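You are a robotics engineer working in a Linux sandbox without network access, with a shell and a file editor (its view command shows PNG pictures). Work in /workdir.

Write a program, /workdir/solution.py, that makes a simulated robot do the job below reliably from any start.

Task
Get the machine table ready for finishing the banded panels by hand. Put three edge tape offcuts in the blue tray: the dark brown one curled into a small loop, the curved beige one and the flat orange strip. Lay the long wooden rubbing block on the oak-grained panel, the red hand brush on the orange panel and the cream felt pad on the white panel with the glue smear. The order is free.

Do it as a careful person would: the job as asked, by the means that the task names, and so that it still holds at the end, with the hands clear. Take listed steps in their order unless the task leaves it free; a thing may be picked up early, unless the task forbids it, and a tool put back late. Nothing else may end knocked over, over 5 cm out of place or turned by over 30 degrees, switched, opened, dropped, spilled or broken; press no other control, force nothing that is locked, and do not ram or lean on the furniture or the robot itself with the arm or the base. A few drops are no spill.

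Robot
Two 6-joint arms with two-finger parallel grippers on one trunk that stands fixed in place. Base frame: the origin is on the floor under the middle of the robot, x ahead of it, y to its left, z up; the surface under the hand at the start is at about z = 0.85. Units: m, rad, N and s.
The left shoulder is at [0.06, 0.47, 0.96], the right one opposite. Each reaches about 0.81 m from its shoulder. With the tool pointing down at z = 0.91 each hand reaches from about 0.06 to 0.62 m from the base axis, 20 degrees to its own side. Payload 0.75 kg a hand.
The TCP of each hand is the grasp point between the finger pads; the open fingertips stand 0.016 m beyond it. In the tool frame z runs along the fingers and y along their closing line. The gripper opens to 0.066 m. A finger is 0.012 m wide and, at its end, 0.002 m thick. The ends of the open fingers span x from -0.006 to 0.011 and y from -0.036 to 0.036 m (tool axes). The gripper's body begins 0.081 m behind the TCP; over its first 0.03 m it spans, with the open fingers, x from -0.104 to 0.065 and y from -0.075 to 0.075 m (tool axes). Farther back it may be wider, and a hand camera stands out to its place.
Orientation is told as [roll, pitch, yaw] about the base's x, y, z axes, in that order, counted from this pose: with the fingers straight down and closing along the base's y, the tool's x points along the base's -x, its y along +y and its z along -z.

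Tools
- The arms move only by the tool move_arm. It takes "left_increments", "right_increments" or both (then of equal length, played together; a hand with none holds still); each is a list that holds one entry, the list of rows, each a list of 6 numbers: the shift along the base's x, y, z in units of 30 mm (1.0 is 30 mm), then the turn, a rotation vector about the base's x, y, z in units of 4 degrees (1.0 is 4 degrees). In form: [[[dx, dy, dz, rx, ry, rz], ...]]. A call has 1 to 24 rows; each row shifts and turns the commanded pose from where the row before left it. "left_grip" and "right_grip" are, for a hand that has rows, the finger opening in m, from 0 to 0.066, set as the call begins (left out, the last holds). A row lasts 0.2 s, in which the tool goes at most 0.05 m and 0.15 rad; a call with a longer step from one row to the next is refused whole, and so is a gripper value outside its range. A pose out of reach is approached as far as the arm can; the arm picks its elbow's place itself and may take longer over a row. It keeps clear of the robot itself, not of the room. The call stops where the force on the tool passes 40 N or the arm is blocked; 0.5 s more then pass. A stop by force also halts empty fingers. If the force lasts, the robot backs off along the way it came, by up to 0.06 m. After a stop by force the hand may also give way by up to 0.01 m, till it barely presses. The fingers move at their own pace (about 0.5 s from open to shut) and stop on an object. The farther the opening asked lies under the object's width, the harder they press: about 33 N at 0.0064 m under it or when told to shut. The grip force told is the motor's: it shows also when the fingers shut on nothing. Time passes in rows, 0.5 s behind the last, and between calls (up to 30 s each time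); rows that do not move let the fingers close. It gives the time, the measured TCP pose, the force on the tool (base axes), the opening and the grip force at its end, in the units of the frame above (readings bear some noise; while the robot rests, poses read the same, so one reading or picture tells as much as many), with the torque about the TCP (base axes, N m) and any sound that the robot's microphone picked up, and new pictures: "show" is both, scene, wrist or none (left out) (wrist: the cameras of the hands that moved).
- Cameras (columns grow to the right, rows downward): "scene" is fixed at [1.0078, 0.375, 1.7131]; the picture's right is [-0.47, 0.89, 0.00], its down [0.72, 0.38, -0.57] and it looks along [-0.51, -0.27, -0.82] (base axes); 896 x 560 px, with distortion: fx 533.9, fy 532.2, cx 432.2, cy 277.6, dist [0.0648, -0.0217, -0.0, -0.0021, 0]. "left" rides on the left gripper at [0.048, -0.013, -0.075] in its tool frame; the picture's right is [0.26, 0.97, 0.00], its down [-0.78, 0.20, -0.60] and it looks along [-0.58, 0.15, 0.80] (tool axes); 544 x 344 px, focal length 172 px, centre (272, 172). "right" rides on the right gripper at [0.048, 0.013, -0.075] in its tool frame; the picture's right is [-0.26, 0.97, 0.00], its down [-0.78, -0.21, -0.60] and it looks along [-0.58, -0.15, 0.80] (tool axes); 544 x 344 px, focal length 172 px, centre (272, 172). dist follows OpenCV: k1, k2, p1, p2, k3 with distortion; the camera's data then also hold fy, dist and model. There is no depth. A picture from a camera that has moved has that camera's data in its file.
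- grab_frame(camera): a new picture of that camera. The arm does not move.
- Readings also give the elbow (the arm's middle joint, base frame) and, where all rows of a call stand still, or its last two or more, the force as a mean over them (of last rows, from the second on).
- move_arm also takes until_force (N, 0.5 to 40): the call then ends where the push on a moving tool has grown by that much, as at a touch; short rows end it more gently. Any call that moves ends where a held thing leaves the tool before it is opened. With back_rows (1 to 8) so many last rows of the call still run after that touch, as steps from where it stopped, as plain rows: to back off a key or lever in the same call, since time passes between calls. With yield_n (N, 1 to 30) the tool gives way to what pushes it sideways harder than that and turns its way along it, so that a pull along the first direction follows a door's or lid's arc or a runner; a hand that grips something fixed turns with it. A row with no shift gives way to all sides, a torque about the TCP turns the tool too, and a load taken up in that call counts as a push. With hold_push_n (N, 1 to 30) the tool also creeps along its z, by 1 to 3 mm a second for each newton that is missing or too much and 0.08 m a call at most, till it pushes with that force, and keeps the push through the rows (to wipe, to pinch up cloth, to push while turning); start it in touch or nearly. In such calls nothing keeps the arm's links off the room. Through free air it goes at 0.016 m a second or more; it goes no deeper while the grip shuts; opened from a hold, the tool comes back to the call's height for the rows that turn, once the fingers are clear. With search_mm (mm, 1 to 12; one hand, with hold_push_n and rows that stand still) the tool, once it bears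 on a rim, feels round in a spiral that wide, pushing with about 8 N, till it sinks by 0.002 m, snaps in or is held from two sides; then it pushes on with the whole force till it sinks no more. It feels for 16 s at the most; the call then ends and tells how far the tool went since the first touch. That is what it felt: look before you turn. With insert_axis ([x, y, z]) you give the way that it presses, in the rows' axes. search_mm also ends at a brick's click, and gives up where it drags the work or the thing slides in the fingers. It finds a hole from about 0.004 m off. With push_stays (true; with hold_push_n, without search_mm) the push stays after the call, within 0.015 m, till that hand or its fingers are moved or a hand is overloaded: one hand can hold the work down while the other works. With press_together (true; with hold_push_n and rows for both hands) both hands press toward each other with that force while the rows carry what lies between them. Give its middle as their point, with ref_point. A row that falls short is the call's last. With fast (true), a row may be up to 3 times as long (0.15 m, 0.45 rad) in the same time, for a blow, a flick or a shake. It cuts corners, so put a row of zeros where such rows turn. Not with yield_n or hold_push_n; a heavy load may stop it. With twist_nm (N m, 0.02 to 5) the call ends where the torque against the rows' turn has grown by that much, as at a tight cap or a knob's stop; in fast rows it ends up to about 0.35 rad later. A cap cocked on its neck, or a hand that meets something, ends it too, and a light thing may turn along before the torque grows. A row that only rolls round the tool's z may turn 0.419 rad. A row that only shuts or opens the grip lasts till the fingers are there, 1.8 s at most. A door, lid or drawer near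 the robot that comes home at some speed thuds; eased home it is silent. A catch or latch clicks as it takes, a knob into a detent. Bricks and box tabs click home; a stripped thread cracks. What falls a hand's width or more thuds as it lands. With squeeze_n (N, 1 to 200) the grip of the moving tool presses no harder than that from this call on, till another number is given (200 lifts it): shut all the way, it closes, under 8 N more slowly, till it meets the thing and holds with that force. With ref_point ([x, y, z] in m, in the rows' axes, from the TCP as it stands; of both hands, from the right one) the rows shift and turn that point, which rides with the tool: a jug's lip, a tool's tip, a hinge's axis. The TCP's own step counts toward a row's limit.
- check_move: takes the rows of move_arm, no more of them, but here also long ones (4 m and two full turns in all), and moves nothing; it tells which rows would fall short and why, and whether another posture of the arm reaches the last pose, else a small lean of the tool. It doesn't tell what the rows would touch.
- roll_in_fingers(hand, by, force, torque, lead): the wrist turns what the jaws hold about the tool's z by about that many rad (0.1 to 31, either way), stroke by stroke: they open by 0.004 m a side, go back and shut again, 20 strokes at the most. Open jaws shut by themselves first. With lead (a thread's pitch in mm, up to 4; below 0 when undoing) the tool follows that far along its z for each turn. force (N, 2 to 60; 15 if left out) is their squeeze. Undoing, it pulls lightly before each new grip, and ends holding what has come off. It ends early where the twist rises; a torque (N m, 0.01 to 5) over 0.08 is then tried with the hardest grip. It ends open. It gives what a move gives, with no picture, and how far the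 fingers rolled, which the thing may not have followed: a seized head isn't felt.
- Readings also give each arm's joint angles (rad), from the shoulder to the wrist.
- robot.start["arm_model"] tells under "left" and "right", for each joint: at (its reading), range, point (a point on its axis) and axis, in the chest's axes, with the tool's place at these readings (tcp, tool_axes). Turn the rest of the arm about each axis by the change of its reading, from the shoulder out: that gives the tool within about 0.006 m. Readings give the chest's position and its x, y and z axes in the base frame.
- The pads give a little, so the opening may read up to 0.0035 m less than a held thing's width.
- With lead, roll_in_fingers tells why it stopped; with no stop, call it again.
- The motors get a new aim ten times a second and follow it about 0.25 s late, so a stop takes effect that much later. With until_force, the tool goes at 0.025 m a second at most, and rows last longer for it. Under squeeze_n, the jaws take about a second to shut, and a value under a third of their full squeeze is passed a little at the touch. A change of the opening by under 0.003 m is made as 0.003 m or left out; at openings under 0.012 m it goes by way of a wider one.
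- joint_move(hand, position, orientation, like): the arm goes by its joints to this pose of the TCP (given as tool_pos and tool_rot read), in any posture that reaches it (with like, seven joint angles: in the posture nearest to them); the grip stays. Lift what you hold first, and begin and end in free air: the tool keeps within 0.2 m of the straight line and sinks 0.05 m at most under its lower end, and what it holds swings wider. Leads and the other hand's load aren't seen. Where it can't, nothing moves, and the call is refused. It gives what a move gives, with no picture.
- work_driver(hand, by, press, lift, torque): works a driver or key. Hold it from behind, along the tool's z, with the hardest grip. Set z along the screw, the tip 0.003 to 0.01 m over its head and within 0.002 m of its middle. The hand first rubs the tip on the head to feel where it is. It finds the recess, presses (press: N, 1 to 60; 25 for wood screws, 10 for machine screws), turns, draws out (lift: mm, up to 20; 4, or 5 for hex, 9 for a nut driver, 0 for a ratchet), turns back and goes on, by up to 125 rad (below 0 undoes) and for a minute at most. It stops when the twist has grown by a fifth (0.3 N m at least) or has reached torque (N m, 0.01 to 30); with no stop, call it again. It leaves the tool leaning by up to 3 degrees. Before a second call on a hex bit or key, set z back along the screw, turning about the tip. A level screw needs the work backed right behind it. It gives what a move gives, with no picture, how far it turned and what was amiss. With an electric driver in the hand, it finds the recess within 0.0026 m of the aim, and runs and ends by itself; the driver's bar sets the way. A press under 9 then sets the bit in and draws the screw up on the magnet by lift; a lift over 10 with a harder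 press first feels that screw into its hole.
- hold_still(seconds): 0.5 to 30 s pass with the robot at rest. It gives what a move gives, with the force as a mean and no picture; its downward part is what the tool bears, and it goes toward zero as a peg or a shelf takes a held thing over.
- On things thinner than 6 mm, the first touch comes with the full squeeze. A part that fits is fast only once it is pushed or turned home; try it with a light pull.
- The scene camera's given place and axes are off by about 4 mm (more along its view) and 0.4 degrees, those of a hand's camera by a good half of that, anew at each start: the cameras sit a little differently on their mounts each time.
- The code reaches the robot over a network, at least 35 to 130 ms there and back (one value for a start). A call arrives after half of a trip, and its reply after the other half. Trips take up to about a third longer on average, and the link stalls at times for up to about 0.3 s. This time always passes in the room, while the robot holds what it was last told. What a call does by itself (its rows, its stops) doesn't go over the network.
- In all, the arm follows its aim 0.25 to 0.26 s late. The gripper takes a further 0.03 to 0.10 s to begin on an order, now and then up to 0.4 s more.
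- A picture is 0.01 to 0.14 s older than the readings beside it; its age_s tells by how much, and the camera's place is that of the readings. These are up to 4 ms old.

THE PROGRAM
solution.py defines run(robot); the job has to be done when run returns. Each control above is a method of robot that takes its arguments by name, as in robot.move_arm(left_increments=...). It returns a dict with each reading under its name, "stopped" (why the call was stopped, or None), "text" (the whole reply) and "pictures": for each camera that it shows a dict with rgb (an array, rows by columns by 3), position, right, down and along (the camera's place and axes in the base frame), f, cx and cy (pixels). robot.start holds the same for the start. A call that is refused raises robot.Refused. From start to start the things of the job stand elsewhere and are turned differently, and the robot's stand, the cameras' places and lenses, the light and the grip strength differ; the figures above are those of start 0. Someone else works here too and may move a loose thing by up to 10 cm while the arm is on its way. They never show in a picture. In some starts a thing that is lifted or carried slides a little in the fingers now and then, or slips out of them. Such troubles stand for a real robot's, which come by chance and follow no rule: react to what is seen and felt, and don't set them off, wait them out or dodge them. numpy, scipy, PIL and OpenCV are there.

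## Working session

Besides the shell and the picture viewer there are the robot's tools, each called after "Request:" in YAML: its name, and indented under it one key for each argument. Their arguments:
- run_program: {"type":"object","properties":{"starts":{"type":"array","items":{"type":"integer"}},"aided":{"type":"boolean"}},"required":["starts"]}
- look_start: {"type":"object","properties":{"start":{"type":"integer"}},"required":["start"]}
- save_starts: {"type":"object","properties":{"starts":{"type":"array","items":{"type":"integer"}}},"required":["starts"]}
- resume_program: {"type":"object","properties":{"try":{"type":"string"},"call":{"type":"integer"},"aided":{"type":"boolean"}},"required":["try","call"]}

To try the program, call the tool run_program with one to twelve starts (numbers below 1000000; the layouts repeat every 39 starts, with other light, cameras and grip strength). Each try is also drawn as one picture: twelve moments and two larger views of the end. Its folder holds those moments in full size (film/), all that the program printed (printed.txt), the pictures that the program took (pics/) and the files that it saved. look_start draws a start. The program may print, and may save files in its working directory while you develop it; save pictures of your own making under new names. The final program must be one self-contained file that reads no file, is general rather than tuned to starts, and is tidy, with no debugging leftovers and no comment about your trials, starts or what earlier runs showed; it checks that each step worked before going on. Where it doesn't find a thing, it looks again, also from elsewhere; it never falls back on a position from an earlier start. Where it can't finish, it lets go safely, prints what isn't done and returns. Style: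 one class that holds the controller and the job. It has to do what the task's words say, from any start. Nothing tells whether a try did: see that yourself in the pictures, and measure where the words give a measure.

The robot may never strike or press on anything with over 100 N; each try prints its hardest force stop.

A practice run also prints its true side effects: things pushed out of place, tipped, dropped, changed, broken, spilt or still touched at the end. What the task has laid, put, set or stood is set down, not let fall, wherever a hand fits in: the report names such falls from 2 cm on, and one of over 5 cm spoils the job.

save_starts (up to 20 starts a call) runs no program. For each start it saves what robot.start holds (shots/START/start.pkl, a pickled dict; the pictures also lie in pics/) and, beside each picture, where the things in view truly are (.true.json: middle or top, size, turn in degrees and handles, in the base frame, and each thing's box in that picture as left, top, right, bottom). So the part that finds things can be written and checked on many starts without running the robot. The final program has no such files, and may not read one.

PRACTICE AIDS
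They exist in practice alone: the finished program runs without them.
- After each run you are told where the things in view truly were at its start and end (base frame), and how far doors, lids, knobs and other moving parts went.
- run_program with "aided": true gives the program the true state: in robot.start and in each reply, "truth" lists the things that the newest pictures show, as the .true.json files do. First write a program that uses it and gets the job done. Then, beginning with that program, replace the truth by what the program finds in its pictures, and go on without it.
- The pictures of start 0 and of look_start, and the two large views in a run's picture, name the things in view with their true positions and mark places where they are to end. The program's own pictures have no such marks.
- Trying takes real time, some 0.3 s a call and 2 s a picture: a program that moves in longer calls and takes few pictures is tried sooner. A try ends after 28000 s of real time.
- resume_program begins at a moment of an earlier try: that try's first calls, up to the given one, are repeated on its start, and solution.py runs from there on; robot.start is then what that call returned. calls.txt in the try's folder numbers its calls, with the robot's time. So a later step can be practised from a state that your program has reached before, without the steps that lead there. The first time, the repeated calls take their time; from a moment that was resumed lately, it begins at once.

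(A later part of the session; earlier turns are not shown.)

```bash
cd /workdir; sed -n 1,270p src/p5.py
```

```text
# ---------------------------------------------------------------- the job

STILL = [0.0] * 6
ROW_UNITS = np.repeat([0.03, 4 * DEG], 3)
PARKING = {'left': tool_pose(0.3, 0.4, 1.06, -35 * DEG, 30 * DEG), 'right': tool_pose(0.3, -0.4, 1.06, 35 * DEG, 30 * DEG)}
VIEWPOINTS = [(0.42, -0.2), (0.42, 0.15), (0.27, 0.05), (0.27, -0.2), (0.3, 0.35), (0.55, -0.3), (0.55, 0.3)]
WIDE_OPEN = 0.066
TOUCH = 2  # N on the table; pressed harder, the fingertips jam as they open or shut
MOST_TRIES = 6
HIGHEST_COST = 45  # a dearer plan would bump into something


class Job:
    """The controller for both arms, and the job that it does with them.

    A step that does not work out raises RuntimeError; the job then looks round and plans anew.
    """

    def __init__(self, robot):
        self.robot, self.reply = robot, robot.start
        self.error = {hand: np.zeros(6) for hand in SHOULDERS}  # from the tool's read pose to its seen one
        self.lead = {hand: np.zeros(6) for hand in SHOULDERS}  # how far the aim runs ahead of each joint
        self.mounts, self.table_tints = {}, {}
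        self.scene_camera = self.edge = self.held = None
        self.clutter = np.full(GRID.shape[:2], TABLE, np.float32)
        self.things, self.laid = {}, set()
        self.seen = dict.fromkeys(SHAPES, 0.0)  # each thing's best merit since the last look round
        self.tries = dict.fromkeys(GOALS, 0)
        self.tried = []  # where the tool was sent to take a thing, and where things would not go down

    # ------------------------------------------------------------ moving

    def reading(self, hand):
        rotation = Rotation.from_euler('xyz', self.reply[hand + '_tool_rot']).as_matrix() @ DOWN
        return pose(rotation, self.reply[hand + '_tool_pos'])

    def tool(self, hand):
        return nudged(self.reading(hand), self.error[hand])

    def width(self, hand):
        return self.reply[hand + '_width']

    def carried_points(self, hand, opening=None):
        """Points on the hand and under its load, in the tool's axes."""
        load = [apply(self.held.grip, self.held.thing.shape.underside)] if self.held and self.held.hand == hand else []
        return np.vstack([hand_points(opening or self.width(hand))] + load)

    def command(self, hand, rows, grip=None, **options):
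        """Send rows of steps, in m and rad, and keep track of what the hand holds."""
        if grip is not None:
            options[hand + '_grip'] = float(min(grip, WIDE_OPEN))
        for first in range(0, len(rows), 24):
            options[hand + '_increments'] = [(np.array(rows[first:first + 24]) / ROW_UNITS).tolist()]
            try:
                self.reply = self.robot.move_arm(**options)
            except self.robot.Refused as refusal:
                raise RuntimeError(f'a move was refused: {refusal}') from refusal
            if self.held:
                self.held.thing.pose = self.tool(self.held.hand) @ self.held.grip
            if self.reply['stopped']:
                self.lead[hand] = np.zeros(6)
                if 'left the tool' in self.reply['stopped']:
                    if not self.held:
                        return
                    self.forget_load()
                raise RuntimeError(self.reply['stopped'])

    def follow(self, hand, frames, **options):
        """Take the tool through the poses, each joint's aim leading it by its stiction."""
        joints = joints_for(hand, self.reading(hand))[0]
        aim, rows = frame_for(hand, joints + self.lead[hand]), []
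        for frame in frames:
            wanted = joints_for(hand, nudged(frame, -self.error[hand]), LONGEST_SPAN)[0]
            change = (wanted - joints + np.pi) % (2 * np.pi) - np.pi
            joints = joints + change
            self.lead[hand] = np.clip(self.lead[hand] + 8 * change, -STICTION, STICTION)
            for ahead in line(aim, frame_for(hand, joints + self.lead[hand]), 0.045, 0.14):
                rows.append(between(aim, ahead))
                aim = ahead
        self.command(hand, rows, **options)

    def settle(self, hand, target, rounds=4, shift=0.002):
        """Go straight to the target and correct what is missing, but do not lean on what is touched."""
        for _ in range(rounds):
            self.follow(hand, line(self.tool(hand), target, 0.012, 0.06))
            if near_to(self.tool(hand), target, shift, 0.02) or self.reply[hand + '_contact_force'][2] > 14:
                break

    def rise(self, hand, height):
        self.settle(hand, raised(self.tool(hand), height), 2, 0.006)

    def travel(self, hand, target, opening=None):
        """Go over everything in the way to above the target: a load as low as is safe, an empty hand well clear."""
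        start = self.tool(hand)
        first, last = joints_for(hand, nudged(np.array([start, target]), -self.error[hand]))[0]
        count = int(max(abs(last - first) * [24, 16, 10, 9, 9, 9])) + 2
        frames = np.array([nudged(frame_for(hand, joints), self.error[hand]) for joints in np.linspace(first, last, count)])
        cloud = apply(frames, self.carried_points(hand, opening))
        lowest = cloud[..., 2].min(axis=1)
        heights = cv2.dilate(height_map(self.resting(), self.clutter), np.ones((17, 17)))
        margins = 0.028 + 0.1 * np.linalg.norm(cloud[..., :2] - frames[:, None, :2, 3], axis=2)
        level = (lowest + (heights[cells(cloud)] + margins - cloud[..., 2]).max(axis=1)).max()
        if not self.held:
            level = max(level, TABLE + 0.11)
        frames = raised(frames, np.maximum(level - lowest, 0))
        self.follow(hand, line(start, frames[0]) + list(frames[1:]), grip=opening)
        self.settle(hand, frames[-1], 1)

    def park(self, hand):
        if not near_to(self.tool(hand), PARKING[hand], 0.04, 0.2):
            self.travel(hand, PARKING[hand], WIDE_OPEN)

    def make_way_for(self, hand):
        self.park('left' if hand == 'right' else 'right')

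    # ------------------------------------------------------------ seeing

    def resting(self, but=None):
        return [thing for thing in self.things.values()
                if thing.name != but and not (self.held and thing is self.held.thing)]

    def fingers(self, hand, tool):
        return [body(f'finger {side}', FINGERS[side], tool @ pose(position=(0, side * self.width(hand) / 2, 0)))
                for side in FINGERS]

    def fit(self, view, camera_play=(0.0, 0.0), limit=0.0):
        """Fit the camera and the resting things to the view, and look nearby for those that have moved."""
        things, expected = self.resting(), view.pose
        for second_round in (False, True):
            view.pose, before = expected, [thing.pose for thing in things]
            sharp = [np.linalg.norm(thing.pose[:3, 3] - view.pose[:3, 3]) < 0.003 * view.focal[0] for thing in things]
            for thing, is_sharp in zip(things, sharp):
                thing.play = is_sharp * (level_play(0.002, 0.012) if thing.name in SUPPORTS else level_play(0.005, 0.08))
            locate_camera(view, things, camera_play, limit)
            moved = False
            for thing, frame, is_sharp in zip(things, before, sharp):
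                if thing.match < 0.4:
                    thing.pose = frame
                if thing.match < 0.55 and thing.share > 0.3 and is_sharp and not second_round:
                    moved |= self.find(thing.name, view, thing.match + 0.15, thing.pose)
            if not moved:
                break
        for thing in things:
            self.seen[thing.name] = max(self.seen[thing.name], merit_of(thing))

    def find(self, name, view, least=0.0, near=None, thorough=False):
        """Search the view for a fit of the thing with at least that merit. What lies on a support goes along with it."""
        found = search(view, name, self.resting(but=name), near, thorough)
        if not found or merit_of(found) < least or self.clutter[cells(found.pose[:3, 3])] > TABLE + 0.06:
            return False
        thing = self.things.setdefault(name, found)
        surprise = ramp(np.linalg.norm(found.pose[:2, 3] - thing.pose[:2, 3]), 0.12, 0.3)
        if self.is_done(name) and not is_on(self.things[GOALS[name]], found):
            surprise = max(surprise, 0.8)
        if merit_of(found) < 0.62 + 0.25 * surprise:
            return False
        if found.shape.period == np.pi and found.pose[:3, 0] @ thing.pose[:3, 0] < 0:
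            found.pose = found.pose @ flat(0, 0, np.pi)
        for other in self.resting(but=name):
            if GOALS.get(other.name) == name and self.is_done(other.name):
                other.pose = found.pose @ np.linalg.inv(thing.pose) @ other.pose
        vars(thing).update(vars(found))
        self.seen[name] = merit_of(found)
        return True

    def overview(self):
        """Bring the things and the table's edge up to date with the fixed camera."""
        picture = self.robot.grab_frame(camera='scene')['pictures']['scene']
        if self.scene_camera is None:
            view = make_view(picture, camera_pose(picture))
            for name in list(SUPPORTS) + ['brush', 'block']:
                self.find(name, view)
            for thing in self.resting():
                thing.play = level_play(0.03, 0.05)
            refine(view, self.resting(), [], (0.008, 0.01))
            self.scene_camera = view.pose
        view = make_view(picture, self.scene_camera, self.things.values())
        self.fit(view)
        self.edge = body('edge', None, find_edge(view, flat(0.26, 0, 0, TABLE), 0.14, 0.35, 8 * DEG)[0])
        return view

    def hand_view(self, hand, **options):
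        """A new view from the hand's camera, in which the fingers and their load count as hidden."""
        self.command(hand, [STILL], show='wrist', **options)
        picture, reading = self.reply['pictures'][hand], self.reading(hand)
        if hand not in self.mounts:
            view = make_view(picture, camera_pose(picture))
            refine(view, self.fingers(hand, reading), [], (0.002, 0.001), (8, 5, 3, 3))
            self.mounts[hand] = np.linalg.inv(reading) @ view.pose
        view = make_view(picture, self.tool(hand) @ self.mounts[hand], self.things.values(), self.table_tints.get(hand))
        self.table_tints[hand] = view.table
        view.clear *= 1 - cv2.dilate(silhouettes(view, self.fingers(hand, self.tool(hand))), np.ones((5, 5)))
        if self.held:
            self.see_load(view)
            self.check_load()
            view.clear *= 1 - cv2.dilate(silhouettes(view, [self.held.thing]), np.ones((15, 15)))
        return view

    def look(self, hand, **options):
        """See with the hand's camera where the hand, the things round it and its load are."""
        first = hand not in self.mounts
        view = self.hand_view(hand, **options)
        self.fit(view, (0.015 if first else 0.005, 0.03), (8 if first else 5) * DEG)
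        self.correct(hand, view.pose @ np.linalg.inv(self.mounts[hand]))
        return view

    def correct(self, hand, tool):
        """Take that pose as the tool's true one."""
        self.error[hand] = between(self.reading(hand), tool)
        if self.held:
            self.held.thing.pose = self.tool(self.held.hand) @ self.held.grip

    def see_load(self, view):
        """See how the held thing sits in the fingers: it can slide and swing between them."""
        thing, tool = self.held.thing, self.tool(self.held.hand)
        thing.pose, thing.play = tool @ self.held.grip, np.zeros((6, 6))
        refine(view, [thing], [], spans=(3,))
        unmoved = thing.match
        shifts, spins = tool[:3, :3] * (0.006, 0.001, 0.005), tool[:3, :3] * (0.04, thing.shape.swing, 0.04)
        thing.play = np.block([[shifts, np.cross(spins.T, thing.pose[:3, 3] - tool[:3, 3]).T], [np.zeros((3, 3)), spins]])
        refine(view, [thing], [], spans=(12, 9, 6, 4, 3, 3))
        if thing.match > max(0.5, unmoved + 0.12) and not thing.shape.soft:  # squashed, it seems farther off
            self.held.grip = np.linalg.inv(tool) @ thing.pose
        thing.pose, thing.match = tool @ self.held.grip, max(thing.match, unmoved)

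    def check_load(self):
        """Make sure that the thing is still held. Tape on its edge is too thin for the fingers' width alone to tell."""
        thing, form = self.held.thing, self.held.thing.shape
        shut = self.width(self.held.hand) < max(0.7 * form.width, form.shut + 0.001)
        if shut and (form.width > 0.002 or thing.match < 0.4):
            self.forget_load()
            raise RuntimeError(f'the {thing.name} is not in the fingers')

    def survey(self):
        """Park both hands and find all things, looking from more places while any are in doubt."""
        first = not self.mounts
        self.seen = dict.fromkeys(SHAPES, 0.0)
        for hand in SHOULDERS:
            self.park(hand)
        views = [self.overview()]
        if first:
            self.find_doubtful(views)
        views += [self.look(hand) for hand in SHOULDERS]
        if first:
            self.align_to_hands(views)
        self.find_doubtful(views[1:] if first else views)
        self.clutter = clutter_heights(views, self.resting(), self.edge.pose)
        self.find_doubtful(views, thorough=True)
        for thing in self.resting():
            if thing.name in self.doubtful():
                self.find_doubtful([self.look_from_above(*thing.pose[:2, 3])], thorough=True)
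        for x, y in VIEWPOINTS:
            if any(self.seen[name] < 0.55 and name not in self.laid for name in self.doubtful()):
                self.find_doubtful([self.look_from_above(x, y)], thorough=True)

    def doubtful(self):
        return [name for name, merit in self.seen.items() if merit < (0.35 if name in self.laid else 0.72)]

    def find_doubtful(self, views, thorough=False):
        for name in SHAPES:
            for near in [self.things[name].pose, None] if name in self.laid else [None]:
                for view in views:
                    if name in self.doubtful():
                        self.find(name, view, self.seen[name] + 0.05, near, thorough)

    def look_from_above(self, x, y):
        hand = 'left' if y > 0 else 'right'
        away = np.array([x, y]) - SHOULDERS[hand][:2]
        x, y = SHOULDERS[hand][:2] + unit(away) * np.clip(np.linalg.norm(away) + 0.01, 0.3, 0.66)
        self.make_way_for(hand)
```

```bash
cd /workdir; sed -n 271,530p src/p5.py; cat src/debug.py
```

```text
        self.travel(hand, tool_pose(x, y, TABLE + 0.14, np.arctan2(away[1], away[0]),
                                    35 * DEG * ramp(np.linalg.norm(away), 0.4, 0.66)), WIDE_OPEN)
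        return self.look(hand)

    def align_to_hands(self, views):
        """Shift all that was seen so that it agrees with the hands' readings, which are truer than the fixed camera."""
        shift = -np.mean(list(self.error.values()), axis=0) * (1, 1, 0, 0, 0, 0)
        for item in self.resting() + views + [self.edge]:
            item.pose = nudged(item.pose, shift)
        self.scene_camera = views[0].pose
        self.error = {hand: error + shift for hand, error in self.error.items()}

    # ------------------------------------------------------------ handling

    def choices(self, thing):
        """The spots on the thing's goal and, for when those are out of reach, on the table."""
        goal, heights = self.things[GOALS[thing.name]], height_map(self.resting(but=thing.name), self.clutter)
        shared = thing.name in ('curve', 'loop') and not self.laid & {'curve', 'loop'}
        spots = spots_on(goal, thing, heights, shared)
        spots.costs += wariness(spots.poses, self.tried)
        return [spots, spots_on_table(self.edge, goal, thing, heights, 12 + 6 * self.tries[thing.name])]

    def plan(self, thing):
        """How to take the thing. The flat strip can only be taken where it overhangs, so it is first slid there."""
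        heights, holds = height_map(self.resting(but=thing.name), self.clutter), thing.shape.holds
        if thing.name == 'strip':
            holds = holds[apply(np.linalg.inv(self.edge.pose) @ thing.pose, at_height(holds[:, :2], 0))[:, 0] < -0.008]
            if not len(holds):
                return plan_slide(thing, self.edge, heights, self.tried)
        ways = grasps(thing, holds, thing.shape.tips, distance_field(heights, thing.pose[2, 3]), self.tried)
        return plan_carry(thing, ways, self.choices(thing))

    def reach_for(self, thing, way, short=0.0):
        """Bring the open fingers round the thing, correcting by sight on the way down."""
        hand, planned = way.hand, thing.pose
        self.tried.append(planned @ way.grasp)
        self.make_way_for(hand)
        self.travel(hand, planned @ way.grasp, way.opening)
        above = thing.shape.size[2] + 0.016 - (way.grasp @ np.r_[FINGERTIP, 1])[2]
        for stage, height in enumerate((above, above, short)):
            self.look(hand)
            if (thing.match < 0.4 or thing.share < 0.15) and (stage or thing.share > 0.5):
                raise RuntimeError(f'the {thing.name} is not where it was seen')
            if not near_to(planned, thing.pose, 0.012, 0.2):
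                raise RuntimeError(f'the {thing.name} has moved')
            if near_to(self.tool(hand), raised(thing.pose @ way.grasp, above), 0.004, 0.04):
                height = short
            self.settle(hand, raised(thing.pose @ way.grasp, height))
            if height == short:
                break
        if (abs(between(self.tool(hand), raised(thing.pose @ way.grasp, short))[:3]) > (0.01, 0.01, 0.007)).any():
            raise RuntimeError(f'the fingers did not get round the {thing.name}')

    def close_on(self, thing, way, opening, **options):
        """Shut the fingers, which brings the thing to the middle between them."""
        self.command(way.hand, [STILL] * 4, grip=opening, squeeze_n=12 if thing.shape.soft else 200, **options)
        width, force = self.width(way.hand), self.reply[way.hand + '_finger_force']
        if (width < opening + 0.0006 and force < 0.8) if opening else width < 0.7 * thing.shape.width - 0.001:
            raise RuntimeError(f'the fingers shut beside the {thing.name}')
        missed = np.linalg.inv(self.tool(way.hand)) @ thing.pose @ way.grasp
        grip = pose(position=missed[:3, 3] * (1, 0, 1)) @ np.linalg.inv(way.grasp)
        self.held = SimpleNamespace(hand=way.hand, thing=thing, grip=grip)
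        self.laid.discard(thing.name)

    def forget_load(self):
        """The thing has left the fingers and should lie level below where it was."""
        thing, self.held = self.held.thing, None
        x, y = thing.pose[:2, 3]
        thing.pose = flat(x, y, yaw_of(thing.pose), floor_height(self.resting(), thing.pose[None, :3, 3])[0])

    def release(self):
        hand, form = self.held.hand, self.held.thing.shape
        self.forget_load()
        self.command(hand, [STILL] * 3, grip=max(self.width(hand), form.width) + 0.012)
        self.rise(hand, form.size[2] + 0.045)

    def put_down_here(self):
        """Lower the held thing on to whatever is under it, and let go."""
        hand = self.held.hand
        points = apply(self.tool(hand), self.carried_points(hand))
        gap = (points[:, 2] - height_map(self.resting(), self.clutter)[cells(points)]).min()
        self.settle(hand, raised(self.tool(hand), -max(gap, 0)))
        self.laid.add(self.held.thing.name)
        self.release()

    def pick(self, thing, way):
        self.reach_for(thing, way)
        self.close_on(thing, way, thing.shape.shut)
        floor = thing.pose[2, 3]
        for _ in range(3):  # a thing that swings in the fingers is slow to come clear
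            self.rise(way.hand, 0.03)
            self.look(way.hand)
            if apply(thing.pose, thing.shape.underside)[:, 2].min() > floor + 0.012:
                break

    def lay(self):
        """Carry the held thing to its goal and set it down there."""
        hand, thing, grip = self.held.hand, self.held.thing, self.held.grip
        spot = plan_laying(self.held, self.tool(hand), self.error[hand], self.choices(thing))
        if not np.isfinite(spot.cost):
            self.put_down_here()
            raise RuntimeError(f'there is no place within reach for the {thing.name}')
        base, planned = spot.base, spot.base.pose
        self.travel(hand, planned @ spot.local @ np.linalg.inv(grip))
        for height in (0.016, -0.001):
            self.look(hand)
            if (base.share > 0.15 and base.match < 0.4) or not near_to(planned, base.pose, 0.012, 0.1):
                raise RuntimeError(f'the {base.name} has moved')
            if not near_to(grip, self.held.grip, 0.012, 0.2):
                raise RuntimeError(f'the {thing.name} has shifted in the fingers')
            target = base.pose @ spot.local @ np.linalg.inv(self.held.grip)
            lowest = apply(target, self.carried_points(hand))[:, 2].min()
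            target = raised(target, spot.floor + height - lowest)
            self.settle(hand, target)
        if not near_to(self.tool(hand), target, 0.012, 0.15):
            self.tried.append(base.pose @ spot.local)
            raise RuntimeError(f'the {thing.name} did not get down to its place')
        self.laid.add(thing.name)
        self.release()
        self.look(hand)
        if thing.match < 0.3:
            raise RuntimeError(f'the {thing.name} is not seen where it was laid')

    def slide(self, strip, plan):
        """Guide the strip between the fingertips, which stay on the table, until it overhangs the edge."""
        hand = plan.way.hand
        self.reach_for(strip, plan.way, short=0.002)
        self.command(hand, [STILL] * 4, hold_push_n=TOUCH)
        self.close_on(strip, plan.way, 0.0205, hold_push_n=TOUCH)
        via, end = plan.stops
        try:
            for stop in [via, nudged(end, np.r_[0.025 * self.edge.pose[:3, 0], 0, 0, 0])] + 4 * [end]:
                step = between(strip.pose, stop) * (1, 1, 0, 0, 0, 1)
                if abs(step[0]) < 0.003 and abs(step[1]) < 0.01 and abs(step[5]) < 0.15:
                    continue
                frames = [self.tool(hand)] + [frame @ np.linalg.inv(self.held.grip)
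                                              for frame in line(strip.pose, nudged(strip.pose, step), 0.01)]
                self.command(hand, [between(*pair) for pair in zip(frames, frames[1:])], hold_push_n=5)
                self.watch_slide(hand)
        finally:
            self.lead[hand] = np.zeros(6)
            if self.held:
                self.release()
        self.look(hand)

    def watch_slide(self, hand):
        """See that the strip is still between the fingertips, and that the table's edge is no nearer than thought."""
        strip = self.held.thing
        inward, along = (np.linalg.inv(self.edge.pose) @ strip.pose)[:2, 3]
        if inward > 0.08:
            self.look(hand, hold_push_n=TOUCH)
        else:
            tips = apply(self.tool(hand), finger_points(self.width(hand)))
            self.correct(hand, raised(self.tool(hand), TABLE - tips[:, 2].min()))
            expected = self.edge.pose @ flat(0, along, 0)
            found, clearness = find_edge(self.hand_view(hand, hold_push_n=TOUCH), expected, 0.025, 0.15, 4 * DEG)
            nearer = (np.linalg.inv(expected) @ found)[0, 3] - 0.004  # its lit front can make it seem farther
            if clearness > 0.35 and nearer > 0:
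                self.correct(hand, pose(position=-nearer * expected[:3, 0]) @ self.tool(hand))
        if strip.match < 0.45 and self.width(hand) < strip.shape.width - 0.0008:
            raise RuntimeError('the strip did not come along')

    # ------------------------------------------------------------ the whole job

    def is_done(self, name):
        """Whether the thing was laid and is still on its goal. The strip cannot be taken out of the tray again."""
        return ((name in self.laid or name == 'strip') and {name, GOALS[name]} <= self.things.keys()
                and is_on(self.things[GOALS[name]], self.things[name]))

    def open_steps(self):
        return [name for name, goal in GOALS.items() if min(self.seen[name], self.seen[goal]) > 0.4
                and not self.is_done(name) and self.tries[name] < MOST_TRIES]

    def next_step(self):
        """The first thing that is easy to get at, else the easiest; one that has failed often waits its turn."""
        self.overview()
        options = []
        for name in self.open_steps():
            plan = self.plan(self.things[name])
            options.append((plan.cost + 3 * max(self.tries[name] - 2, 0), name, plan))
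            if options[-1][0] < 8:
                break
        return min(options, key=lambda option: option[0], default=(0, None, None))[1:]

    def work(self):
        """Do one step: lay what is held, or else slide or take the next thing."""
        if self.held:
            name = self.held.thing.name
            self.tries[name] += 0.5
            self.lay() if self.tries[name] < MOST_TRIES + 2 else self.put_down_here()
            return
        name, plan = self.next_step()
        if name:
            self.tries[name] += 0.5
            if plan.cost > HIGHEST_COST:
                self.tries[name] += 2
                raise RuntimeError(f'there is no safe way to get at the {name}')
            if hasattr(plan, 'stops'):
                self.slide(self.things[name], plan)
            else:
                self.pick(self.things[name], plan.way)

    def recover(self):
        """Get clear after a step that failed, and see how things stand."""
        if self.held:
            self.rise(self.held.hand, 0.01)
            self.overview()
            self.look(self.held.hand)
            return
        self.lift_hands()
        self.survey()

    def lift_hands(self):
        for hand in SHOULDERS:
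            if self.tool(hand)[2, 3] < TABLE + 0.11:
                self.command(hand, [STILL] * 3, grip=self.width(hand) + 0.016)
                self.rise(hand, TABLE + 0.13 - self.tool(hand)[2, 3])

    def run(self):
        step = self.survey
        for _ in range(120):
            try:
                step()
            except RuntimeError as trouble:
                print(f'Trying again: {trouble}.')
                step = self.recover
                continue
            if self.held or self.open_steps():
                step = self.work
            elif step == self.work:
                step = self.survey
            else:
                break
        self.finish()

    def finish(self):
        """Leave the hands empty and clear, and tell what is not done."""
        try:
            if self.held:
                self.put_down_here()
            self.lift_hands()
            for hand in SHOULDERS:
                self.park(hand)
        except RuntimeError as trouble:
            print(f'The hands could not be parked: {trouble}.')
        for name, goal in GOALS.items():
            if not self.is_done(name):
                print(f'Not done: the {name} has not been laid {"in" if goal == "tray" else "on"} the {goal}.')
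            elif self.seen[name] < 0.35:
                print(f'Not confirmed: the {name} was laid, but is not seen at the end.')
        if all(self.is_done(name) and self.seen[name] >= 0.35 for name in GOALS):
            print('Done: all six things are seen in their places.')


def run(robot):
    Job(robot).run()


# ---------------------------------------------------------------- development logging (not in the final program)
import pickle, sys, time, copy as copy_
sys.path.insert(0, '/workdir/dev')
import truth as _truth
from PIL import Image
_REN = dict(orange='orange panel', oak='oak panel', white='white panel', arc='curve')
_moves = []
_log = open('log.txt', 'w')
def _p(*a): print(*a, file=_log, flush=True)
def _f(v, k=1000, d=1): return '[' + ' '.join(f'{x * k:.{d}f}' for x in v) + ']'
def _e(e): return _f(e[:3]) + _f(e[3:], 1 / DEG)
def _draw(view, things, name):
    im = np.clip(view.rgb, 0, 255).astype(np.uint8).copy()
    for t in things:
        rim = contour(view, t, list(things), 0.004)
        for u in project(view, rim.points): cv2.circle(im, tuple(np.round(u * 8).astype(int)), 5, (0, 255, 0), -1, cv2.LINE_AA, 3)
    Image.fromarray(im).save(name, quality=88)

class Logged(Job):
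    n = 0
    calls = 0
    def report(self, tag, view, truth=None, extra=()):
        o = ''
        T = {_REN.get(k, k): v for k, v in _truth.norm(truth).items()} if truth else {}
        for t in self.things.values():
            if t.share > .12:
                o += f' {t.name[:3]}:{t.match:.2f}/{t.share:.1f}'.replace('0.', '.')
                if t.name in T and t.name != 'curve':
                    d = np.hypot(*(np.array(T[t.name]['centre'][:2]) - (t.pose @ np.r_[0, 0, t.shape.size[2] / 2, 1])[:2])) * 1000
                    if d > 8: o += f'<{d:.0f}>'
        _p(f'  #{self.n} c{self.calls} {tag}{o}')
        _draw(view, list(self.things.values()) + list(extra), f'fit{self.n:03d}.jpg'); self.n += 1
    def command(self, hand, rows, grip=None, **options):
        self.calls += (len(rows) + 23) // 24
        before = self.reading(hand)
        try: super().command(hand, rows, grip, **options)
        finally:
            F = self.reply[hand + '_contact_force']
            _moves.append(dict(c=self.calls, hand=hand, rows=np.array(rows), before=before, after=self.reading(hand), lead=self.lead[hand].copy(), F=F, goal=self.goal, error=self.error[hand].copy(),
                               options={k: v for k, v in options.items() if 'incr' not in k}, held=self.held and self.held.thing.name, w=self.width(hand), stopped=self.reply['stopped'], q=self.reply.get(hand + '_joint angles'), t=self.reply['clock']))
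            self.goal = None
            if np.linalg.norm(F) > 30: _p('    force', F, 'c', self.calls, f'span {joints_for(hand, self.reading(hand))[1]:.3f}')
    goal = None
    def follow(self, hand, frames, **o):
        self.goal = nudged(frames[-1], -self.error[hand]); super().follow(hand, frames, **o)
    def overview(self):
        self.calls += 1
        v = super().overview(); self.report(f'scene edge {self.edge.pose[0, 3]:.4f} {yaw_of(self.edge.pose) / DEG:.1f}', v); return v
    def hand_view(self, hand, **o):
        state = copy_.deepcopy({k: v for k, v in vars(self).items() if k not in ('robot', 'reply', 'clutter', 'things', 'held', 'view')})
        state['things'] = {n: ([s is t.shape for s in SHAPES[n]].index(True), t.pose) for n, t in self.things.items()}
        state['held'] = self.held and (self.held.hand, self.held.thing.name, self.held.grip)
        self.g0, self.e0 = self.held and self.held.grip, self.error[hand].copy()
        try: self.view = super().hand_view(hand, **o)
        finally:
            if self.reply.get('pictures'): pickle.dump((hand, state, self.reply), open(f'look{self.n:03d}.pkl', 'wb'))
        return self.view
    def watch_slide(self, hand, **o):
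        try: super().watch_slide(hand, **o)
        finally:
            if self.held:
                self.tell(hand); _p(f'      overhang {35 - 1000 * (np.linalg.inv(self.edge.pose) @ self.held.thing.pose)[0, 3]:.1f}')
    def look(self, hand, **o):
        v = super().look(hand, **o)
        if not o: self.tell(hand)
        return v
    def tell(self, hand):
        tag = f'{hand[0]} t{self.reply["clock"]:.0f} z{self.tool(hand)[2, 3]:.3f} err{_e(self.error[hand])} d{np.linalg.norm((self.error[hand] - self.e0)[:3]) * 1000:.1f}'
        if self.held:
            e = between(np.linalg.inv(self.g0), np.linalg.inv(self.held.grip)); tag += (f' dgrip{_e(e)}' if abs(e).max() > 1e-6 else '') + f' w{self.width(hand)}'
        self.report(tag, self.view, self.reply.get('truth'))
        if self.held and self.reply.get('truth'):
            T = {_REN.get(k, k): v for k, v in _truth.norm(self.reply['truth']).items()}.get(self.held.thing.name)
            t = self.held.thing; z = apply(t.pose, np.vstack(t.shape.solids))[:, 2]
            if T: _p(f'      load true tilt {T["tilt"]} z {T["foot_top_z"]} | mine tilt {np.arccos(min(t.pose[2, 2], 1)) / DEG:.0f} z {z.min():.3f} {z.max():.3f}')
    def settle(self, hand, target, rounds=4, shift=0.002):
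        c = self.calls; super().settle(hand, target, rounds, shift)
        if rounds > 2: _p(f'    settle x{self.calls - c} miss{_e(between(target, self.tool(hand)))} F{self.reply[hand + "_contact_force"]}')
    def find(self, name, view, least=0.0, near=None, thorough=False):
        old = self.things[name].pose if name in self.things else None
        r = super().find(name, view, least, near, thorough)
        if old is not None or not r: _p('    find', name, 'near' if near is not None else '', 'thorough' if thorough else '', r, (_e(between(old, self.things[name].pose)) + f' {merit_of(self.things[name]):.2f}') if r else '')
        return r
    def plan(self, thing):
        p = super().plan(thing)
        if np.isfinite(p.cost):
            g = p.way.grasp; _p(f'PLAN {thing.name} c{self.calls} cost {p.cost:.1f} ({p.way.cost:.1f}) {p.way.hand} at {_f(g[:2, 3])} tilt {np.arctan2(-g[2, 0], -g[2, 2]) / DEG:.0f} open {p.way.opening}', [(_f(s[:2, 3]), round(yaw_of(s) / DEG)) for s in getattr(p, 'stops', [])] or '')
        else: _p('PLAN', thing.name, 'none')
        return p
    def lay(self):
        _p('LAY', self.held.thing.name, 'c', self.calls); super().lay()
    def close_on(self, thing, way, opening, **o):
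        try: super().close_on(thing, way, opening, **o)
        finally: _p('    closed', self.width(way.hand), self.reply[way.hand + '_finger_force'])
    def recover(self):
        _p('RECOVER c', self.calls, self.reply['stopped'], getattr(self, 'last', '')); super().recover()
    def work(self):
        try: super().work()
        except RuntimeError as e: self.last = str(e)[:80]; raise
    def survey(self):
        _p('SURVEY'); super().survey()
        Image.fromarray(np.uint8(np.clip((height_map(self.resting(), self.clutter) - TABLE) / .18, 0, 1) ** .6 * 255)).save(f'map{self.n:03d}.png')

class Dropping(Logged):
    """fault injection: lets things fall on their first carry"""
    def __init__(self, robot):
        super().__init__(robot); self.rng = np.random.default_rng(int(abs(robot.start['left_joint angles'][0]) * 1e3 + abs(robot.start['right_tool_pos'][0]) * 1e6))
        self.todrop = {n for n in GOALS if self.rng.random() < DROP}; self.carrying = False
    def travel(self, hand, target, opening=None):
        self.carrying = bool(self.held and self.held.thing.name in self.todrop)
        try: super().travel(hand, target, opening)
        finally: self.carrying = False
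    def follow(self, hand, frames, **o):
        if not self.carrying: return super().follow(hand, frames, **o)
        self.carrying = False; t = self.held.thing; self.todrop.discard(t.name)
        k = int(self.rng.uniform(0, .8) * len(frames)) + 1; super().follow(hand, frames[:k], **o)
        silent = self.rng.random() < .3
        _p('INJECT drop', t.name, 'silent' if silent else '', _f(t.pose[:3, 3])); print('INJECT', t.name, 'silent' if silent else '')
        self.command(hand, [STILL] * 4, grip=max(self.width(hand), t.shape.width) + .01); self.command(hand, [STILL] * 3, grip=t.shape.shut)
        if silent: return super().follow(hand, frames[k:] or frames[-1:], **o)
        self.forget_load(); raise RuntimeError('the held thing left the tool')

DROP = 0.5

def run(robot):
    t0, c0 = time.time(), time.process_time()
    try: (Dropping if DROP else Logged)(robot).run()
    finally: pickle.dump(_moves, open('moves.pkl', 'wb')); _p('real time', round(time.time() - t0), 'cpu', round(time.process_time() - c0))
```

```bash
cd /workdir/runs; for s in 122 123 124; do echo "=== $s"; cat 022_start$s/printed.txt; grep -n -E "INJECT|RECOVER|^PLAN|^LAY|closed" 022_start$s/log.txt | cut -c1-170; done
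```

```text
=== 122
INJECT block silent
Trying again: the block is not in the fingers.
Trying again: stopped in row 5 (right hand): the held thing left the tool; the commanded pose is now the measured one.
Trying again: the oak panel has moved.
Trying again: stopped in row 1 (right hand): the force on the tool passed its limit at 49 N (the readings are from after the stop); the commanded pose is now the measured one.
INJECT loop 
Trying again: the held thing left the tool.
Trying again: there is no safe way to get at the strip.
Trying again: there is no safe way to get at the strip.
Not done: the strip has not been laid in the tray.
6:PLAN brush c9 cost 6.8 (1.0) left at [-4.1 0.0] tilt 30 open 0.06 
11:    closed 0.0354 33.3
14:LAY brush c 20
23:PLAN block c35 cost 3.2 (1.5) right at [46.9 -0.0] tilt 35 open 0.058 
28:    closed 0.0312 33.0
31:LAY block c 47
32:INJECT drop block silent [503.0 -292.5 908.9]
33:RECOVER c 53 None the block is not in the fingers
41:PLAN block c61 cost 3.9 (1.7) right at [17.6 -0.0] tilt 40 open 0.058 
46:    closed 0.0312 33.1
49:LAY block c 72
50:RECOVER c 74 stopped in row 5 (right hand): the held thing left the tool; the commanded pose is now the measured one stopped in row 5 (right hand): the held thing left
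56:PLAN block c82 cost 4.2 (2.9) right at [47.6 -0.0] tilt 40 open 0.058 
61:    closed 0.0312 33.1
64:LAY block c 92
68:RECOVER c 96 None the oak panel has moved
75:LAY block c 99
86:PLAN pad c114 cost 0.7 (0.3) right at [3.3 0.0] tilt -0 open 0.066 
92:    closed 0.0464 7.5
95:LAY pad c 124
104:PLAN strip c136 cost 4.5 (1.6) right at [-14.1 0.0] tilt 10 open 0.034 [('[469.9 -281.9]', -180), ('[236.0 -220.0]', -180)]
109:    closed 0.0218 6.5
121:PLAN strip c157 cost 0.9 (0.2) right at [26.6 0.0] tilt 20 open 0.04 
127:    closed 0.037 0.0
128:RECOVER c 165 stopped in row 1 (right hand): the force on the tool passed its limit at 49 N (the readings are from after the stop); the commanded pose is now the meas
135:PLAN strip c175 cost 0.0 (0.0) right at [-19.3 0.0] tilt -0 open 0.04 [('[240.5 -222.1]', -180), ('[236.0 -220.0]', -180)]
140:    closed 0.022 6.5
152:PLAN strip c195 cost 1.4 (0.3) right at [20.6 0.0] tilt -25 open 0.04 
157:    closed 0.0218 9.4
160:LAY strip c 204
169:PLAN curve c216 cost 2.4 (0.5) right at [-1.1 12.2] tilt 30 open 0.022 
174:    closed 0.0031 32.9
177:LAY curve c 226
188:PLAN loop c242 cost 5.0 (1.6) left at [-28.6 19.0] tilt 40 open 0.022 
193:    closed 0.0062 33.2
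196:LAY loop c 255
197:INJECT drop loop  [440.5 62.9 939.1]
198:RECOVER c 258 None the held thing left the tool
212:PLAN loop c264 cost 14.8 (4.9) right at [23.1 -21.2] tilt 45 open 0.022 
220:    closed 0.0062 32.4
223:LAY loop c 278
258:PLAN strip none
259:RECOVER c 296 None there is no safe way to get at the strip
272:PLAN strip none
273:RECOVER c 300 None there is no safe way to get at the strip
=== 123
Trying again: stopped in row 7 (right hand): the held thing left the tool; the commanded pose is now the measured one.
INJECT pad silent
Trying again: the pad is not in the fingers.
INJECT strip silent
Trying again: the strip is not in the fingers.
Trying again: there is no safe way to get at the strip.
Trying again: there is no safe way to get at the strip.
Not done: the strip has not been laid in the tray.
8:PLAN brush c9 cost 5.1 (3.0) left at [72.6 -0.0] tilt 40 open 0.06 
15:    closed 0.0356 32.6
18:LAY brush c 22
27:PLAN block c39 cost 3.3 (1.6) right at [-46.9 0.0] tilt 35 open 0.058 
32:    closed 0.0312 33.0
35:LAY block c 53
36:RECOVER c 54 stopped in row 7 (right hand): the held thing left the tool; the commanded pose is now the measured one stopped in row 7 (right hand): the held thing left
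43:PLAN block c62 cost 3.3 (1.6) right at [-46.9 0.0] tilt 35 open 0.058 
48:    closed 0.0312 33.3
51:LAY block c 71
60:PLAN pad c85 cost 0.4 (0.0) right at [3.3 0.0] tilt -0 open 0.066 
65:    closed 0.0451 8.9
68:LAY pad c 96
69:INJECT drop pad silent [415.0 -211.7 902.3]
70:RECOVER c 102 None the pad is not in the fingers
79:PLAN pad c110 cost 0.3 (0.0) right at [3.3 0.0] tilt -0 open 0.066 
84:    closed 0.0442 8.9
87:LAY pad c 121
96:PLAN strip c131 cost 6.8 (3.8) right at [16.4 0.0] tilt 20 open 0.034 [('[462.8 -224.4]', 0), ('[234.8 -175.1]', 0)]
103:    closed 0.0218 6.9
115:PLAN strip c151 cost 2.0 (0.4) right at [-27.4 0.0] tilt 25 open 0.04 
120:    closed 0.0216 9.8
123:LAY strip c 162
124:INJECT drop strip silent [266.7 -106.5 942.9]
125:RECOVER c 168 None the strip is not in the fingers
134:PLAN strip c176 cost 0.3 (0.0) right at [19.3 0.0] tilt -0 open 0.04 [('[264.5 -116.7]', 0), ('[234.5 -115.1]', 0)]
139:    closed 0.022 4.8
154:PLAN strip c199 cost 2.0 (0.2) right at [-26.6 0.0] tilt 20 open 0.04 
159:    closed 0.0216 10.4
164:LAY strip c 211
173:PLAN curve c225 cost 2.3 (0.5) right at [12.8 11.1] tilt 25 open 0.022 
178:    closed 0.0018 33.6
181:LAY curve c 238
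190:PLAN loop c250 cost 3.2 (1.0) left at [-15.6 -23.2] tilt 35 open 0.022 
195:    closed 0.0026 33.3
198:LAY loop c 263
229:PLAN strip none
230:RECOVER c 282 None there is no safe way to get at the strip
241:PLAN strip none
242:RECOVER c 286 None there is no safe way to get at the strip
=== 124
INJECT brush silent
Trying again: the brush is not in the fingers.
Trying again: stopped in row 5 (right hand): the held thing left the tool; the commanded pose is now the measured one.
Trying again: stopped in row 8 (right hand): the held thing left the tool; the commanded pose is now the measured one.
INJECT pad 
Trying again: the held thing left the tool.
INJECT strip 
Trying again: the held thing left the tool.
INJECT curve 
Trying again: the held thing left the tool.
Trying again: the fingers shut beside the curve.
Trying again: the fingers shut beside the curve.
Trying again: the curve did not get down to its place.
Trying again: there is no safe way to get at the strip.
Trying again: there is no safe way to get at the strip.
Not done: the brush has not been laid on the orange panel.
Not done: the strip has not been laid in the tray.
Not confirmed: the loop was laid, but is not seen at the end.
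6:PLAN brush c10 cost 1.9 (1.3) left at [56.9 -0.0] tilt 35 open 0.06 
11:    closed 0.0355 33.0
14:LAY brush c 25
15:INJECT drop brush silent [466.3 333.5 965.3]
16:RECOVER c 31 None the brush is not in the fingers
51:PLAN block c75 cost 3.9 (2.3) right at [51.4 0.0] tilt -25 open 0.044 
56:    closed 0.0314 33.1
59:LAY block c 88
60:RECOVER c 89 stopped in row 5 (right hand): the held thing left the tool; the commanded pose is now the measured one stopped in row 5 (right hand): the held thing left
96:PLAN block c135 cost 4.8 (3.5) right at [31.1 -0.0] tilt 30 open 0.044 
102:    closed 0.0314 33.0
105:LAY block c 150
106:RECOVER c 151 stopped in row 8 (right hand): the held thing left the tool; the commanded pose is now the measured one stopped in row 8 (right hand): the held thing le
142:PLAN block c194 cost 3.7 (1.1) right at [13.1 0.0] tilt 35 open 0.058 
147:    closed 0.0314 33.2
150:LAY block c 208
163:PLAN pad c221 cost 0.2 (0.0) right at [3.3 0.0] tilt -0 open 0.066 
168:    closed 0.0444 9.4
171:LAY pad c 231
172:INJECT drop pad  [406.2 -185.6 901.3]
173:RECOVER c 234 None the held thing left the tool
216:PLAN pad c283 cost 2.5 (2.3) right at [2.6 0.0] tilt 5 open 0.066 
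221:    closed 0.044 9.0
224:LAY pad c 296
234:PLAN strip c307 cost 1.3 (0.5) right at [-16.4 0.0] tilt 20 open 0.04 [('[395.5 -94.3]', 180), ('[237.6 -84.9]', 180)]
239:    closed 0.0218 4.8
252:PLAN strip c326 cost 3.1 (0.6) right at [28.1 -0.0] tilt 30 open 0.04 
257:    closed 0.0215 9.4
260:LAY strip c 336
261:INJECT drop strip  [229.7 -83.4 933.7]
262:RECOVER c 339 None the held thing left the tool
320:PLAN curve c389 cost 1.0 (0.1) left at [-3.3 12.2] tilt -0 open 0.022 
325:    closed 0.0019 32.8
328:LAY curve c 399
329:INJECT drop curve  [347.7 102.2 930.1]
330:RECOVER c 402 None the held thing left the tool
383:PLAN strip none
384:PLAN curve c449 cost 9.9 (8.4) left at [10.9 0.0] tilt 15 open 0.04 
385:PLAN loop c449 cost 2.1 (0.3) left at [4.0 24.7] tilt -5 open 0.022 
390:    closed 0.0044 33.2
393:LAY loop c 459
405:PLAN strip none
406:PLAN curve c470 cost 9.9 (8.4) left at [10.9 0.0] tilt 15 open 0.04 
413:    closed 0.0192 0.0
414:RECOVER c 479 None the fingers shut beside the curve
464:PLAN strip none
465:PLAN curve c526 cost 8.8 (6.6) left at [37.6 0.0] tilt 25 open 0.04 
474:    closed 0.0189 0.1
475:RECOVER c 536 None the fingers shut beside the curve
536:PLAN strip none
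537:PLAN curve c586 cost 11.4 (7.0) left at [-31.6 0.0] tilt -25 open 0.04 
542:    closed 0.0207 6.2
545:LAY curve c 601
554:RECOVER c 607 None the curve did not get down to its place
561:LAY curve c 611
574:PLAN strip none
575:RECOVER c 624 None there is no safe way to get at the strip
655:PLAN strip none
656:RECOVER c 674 None there is no safe way to get at the strip
```

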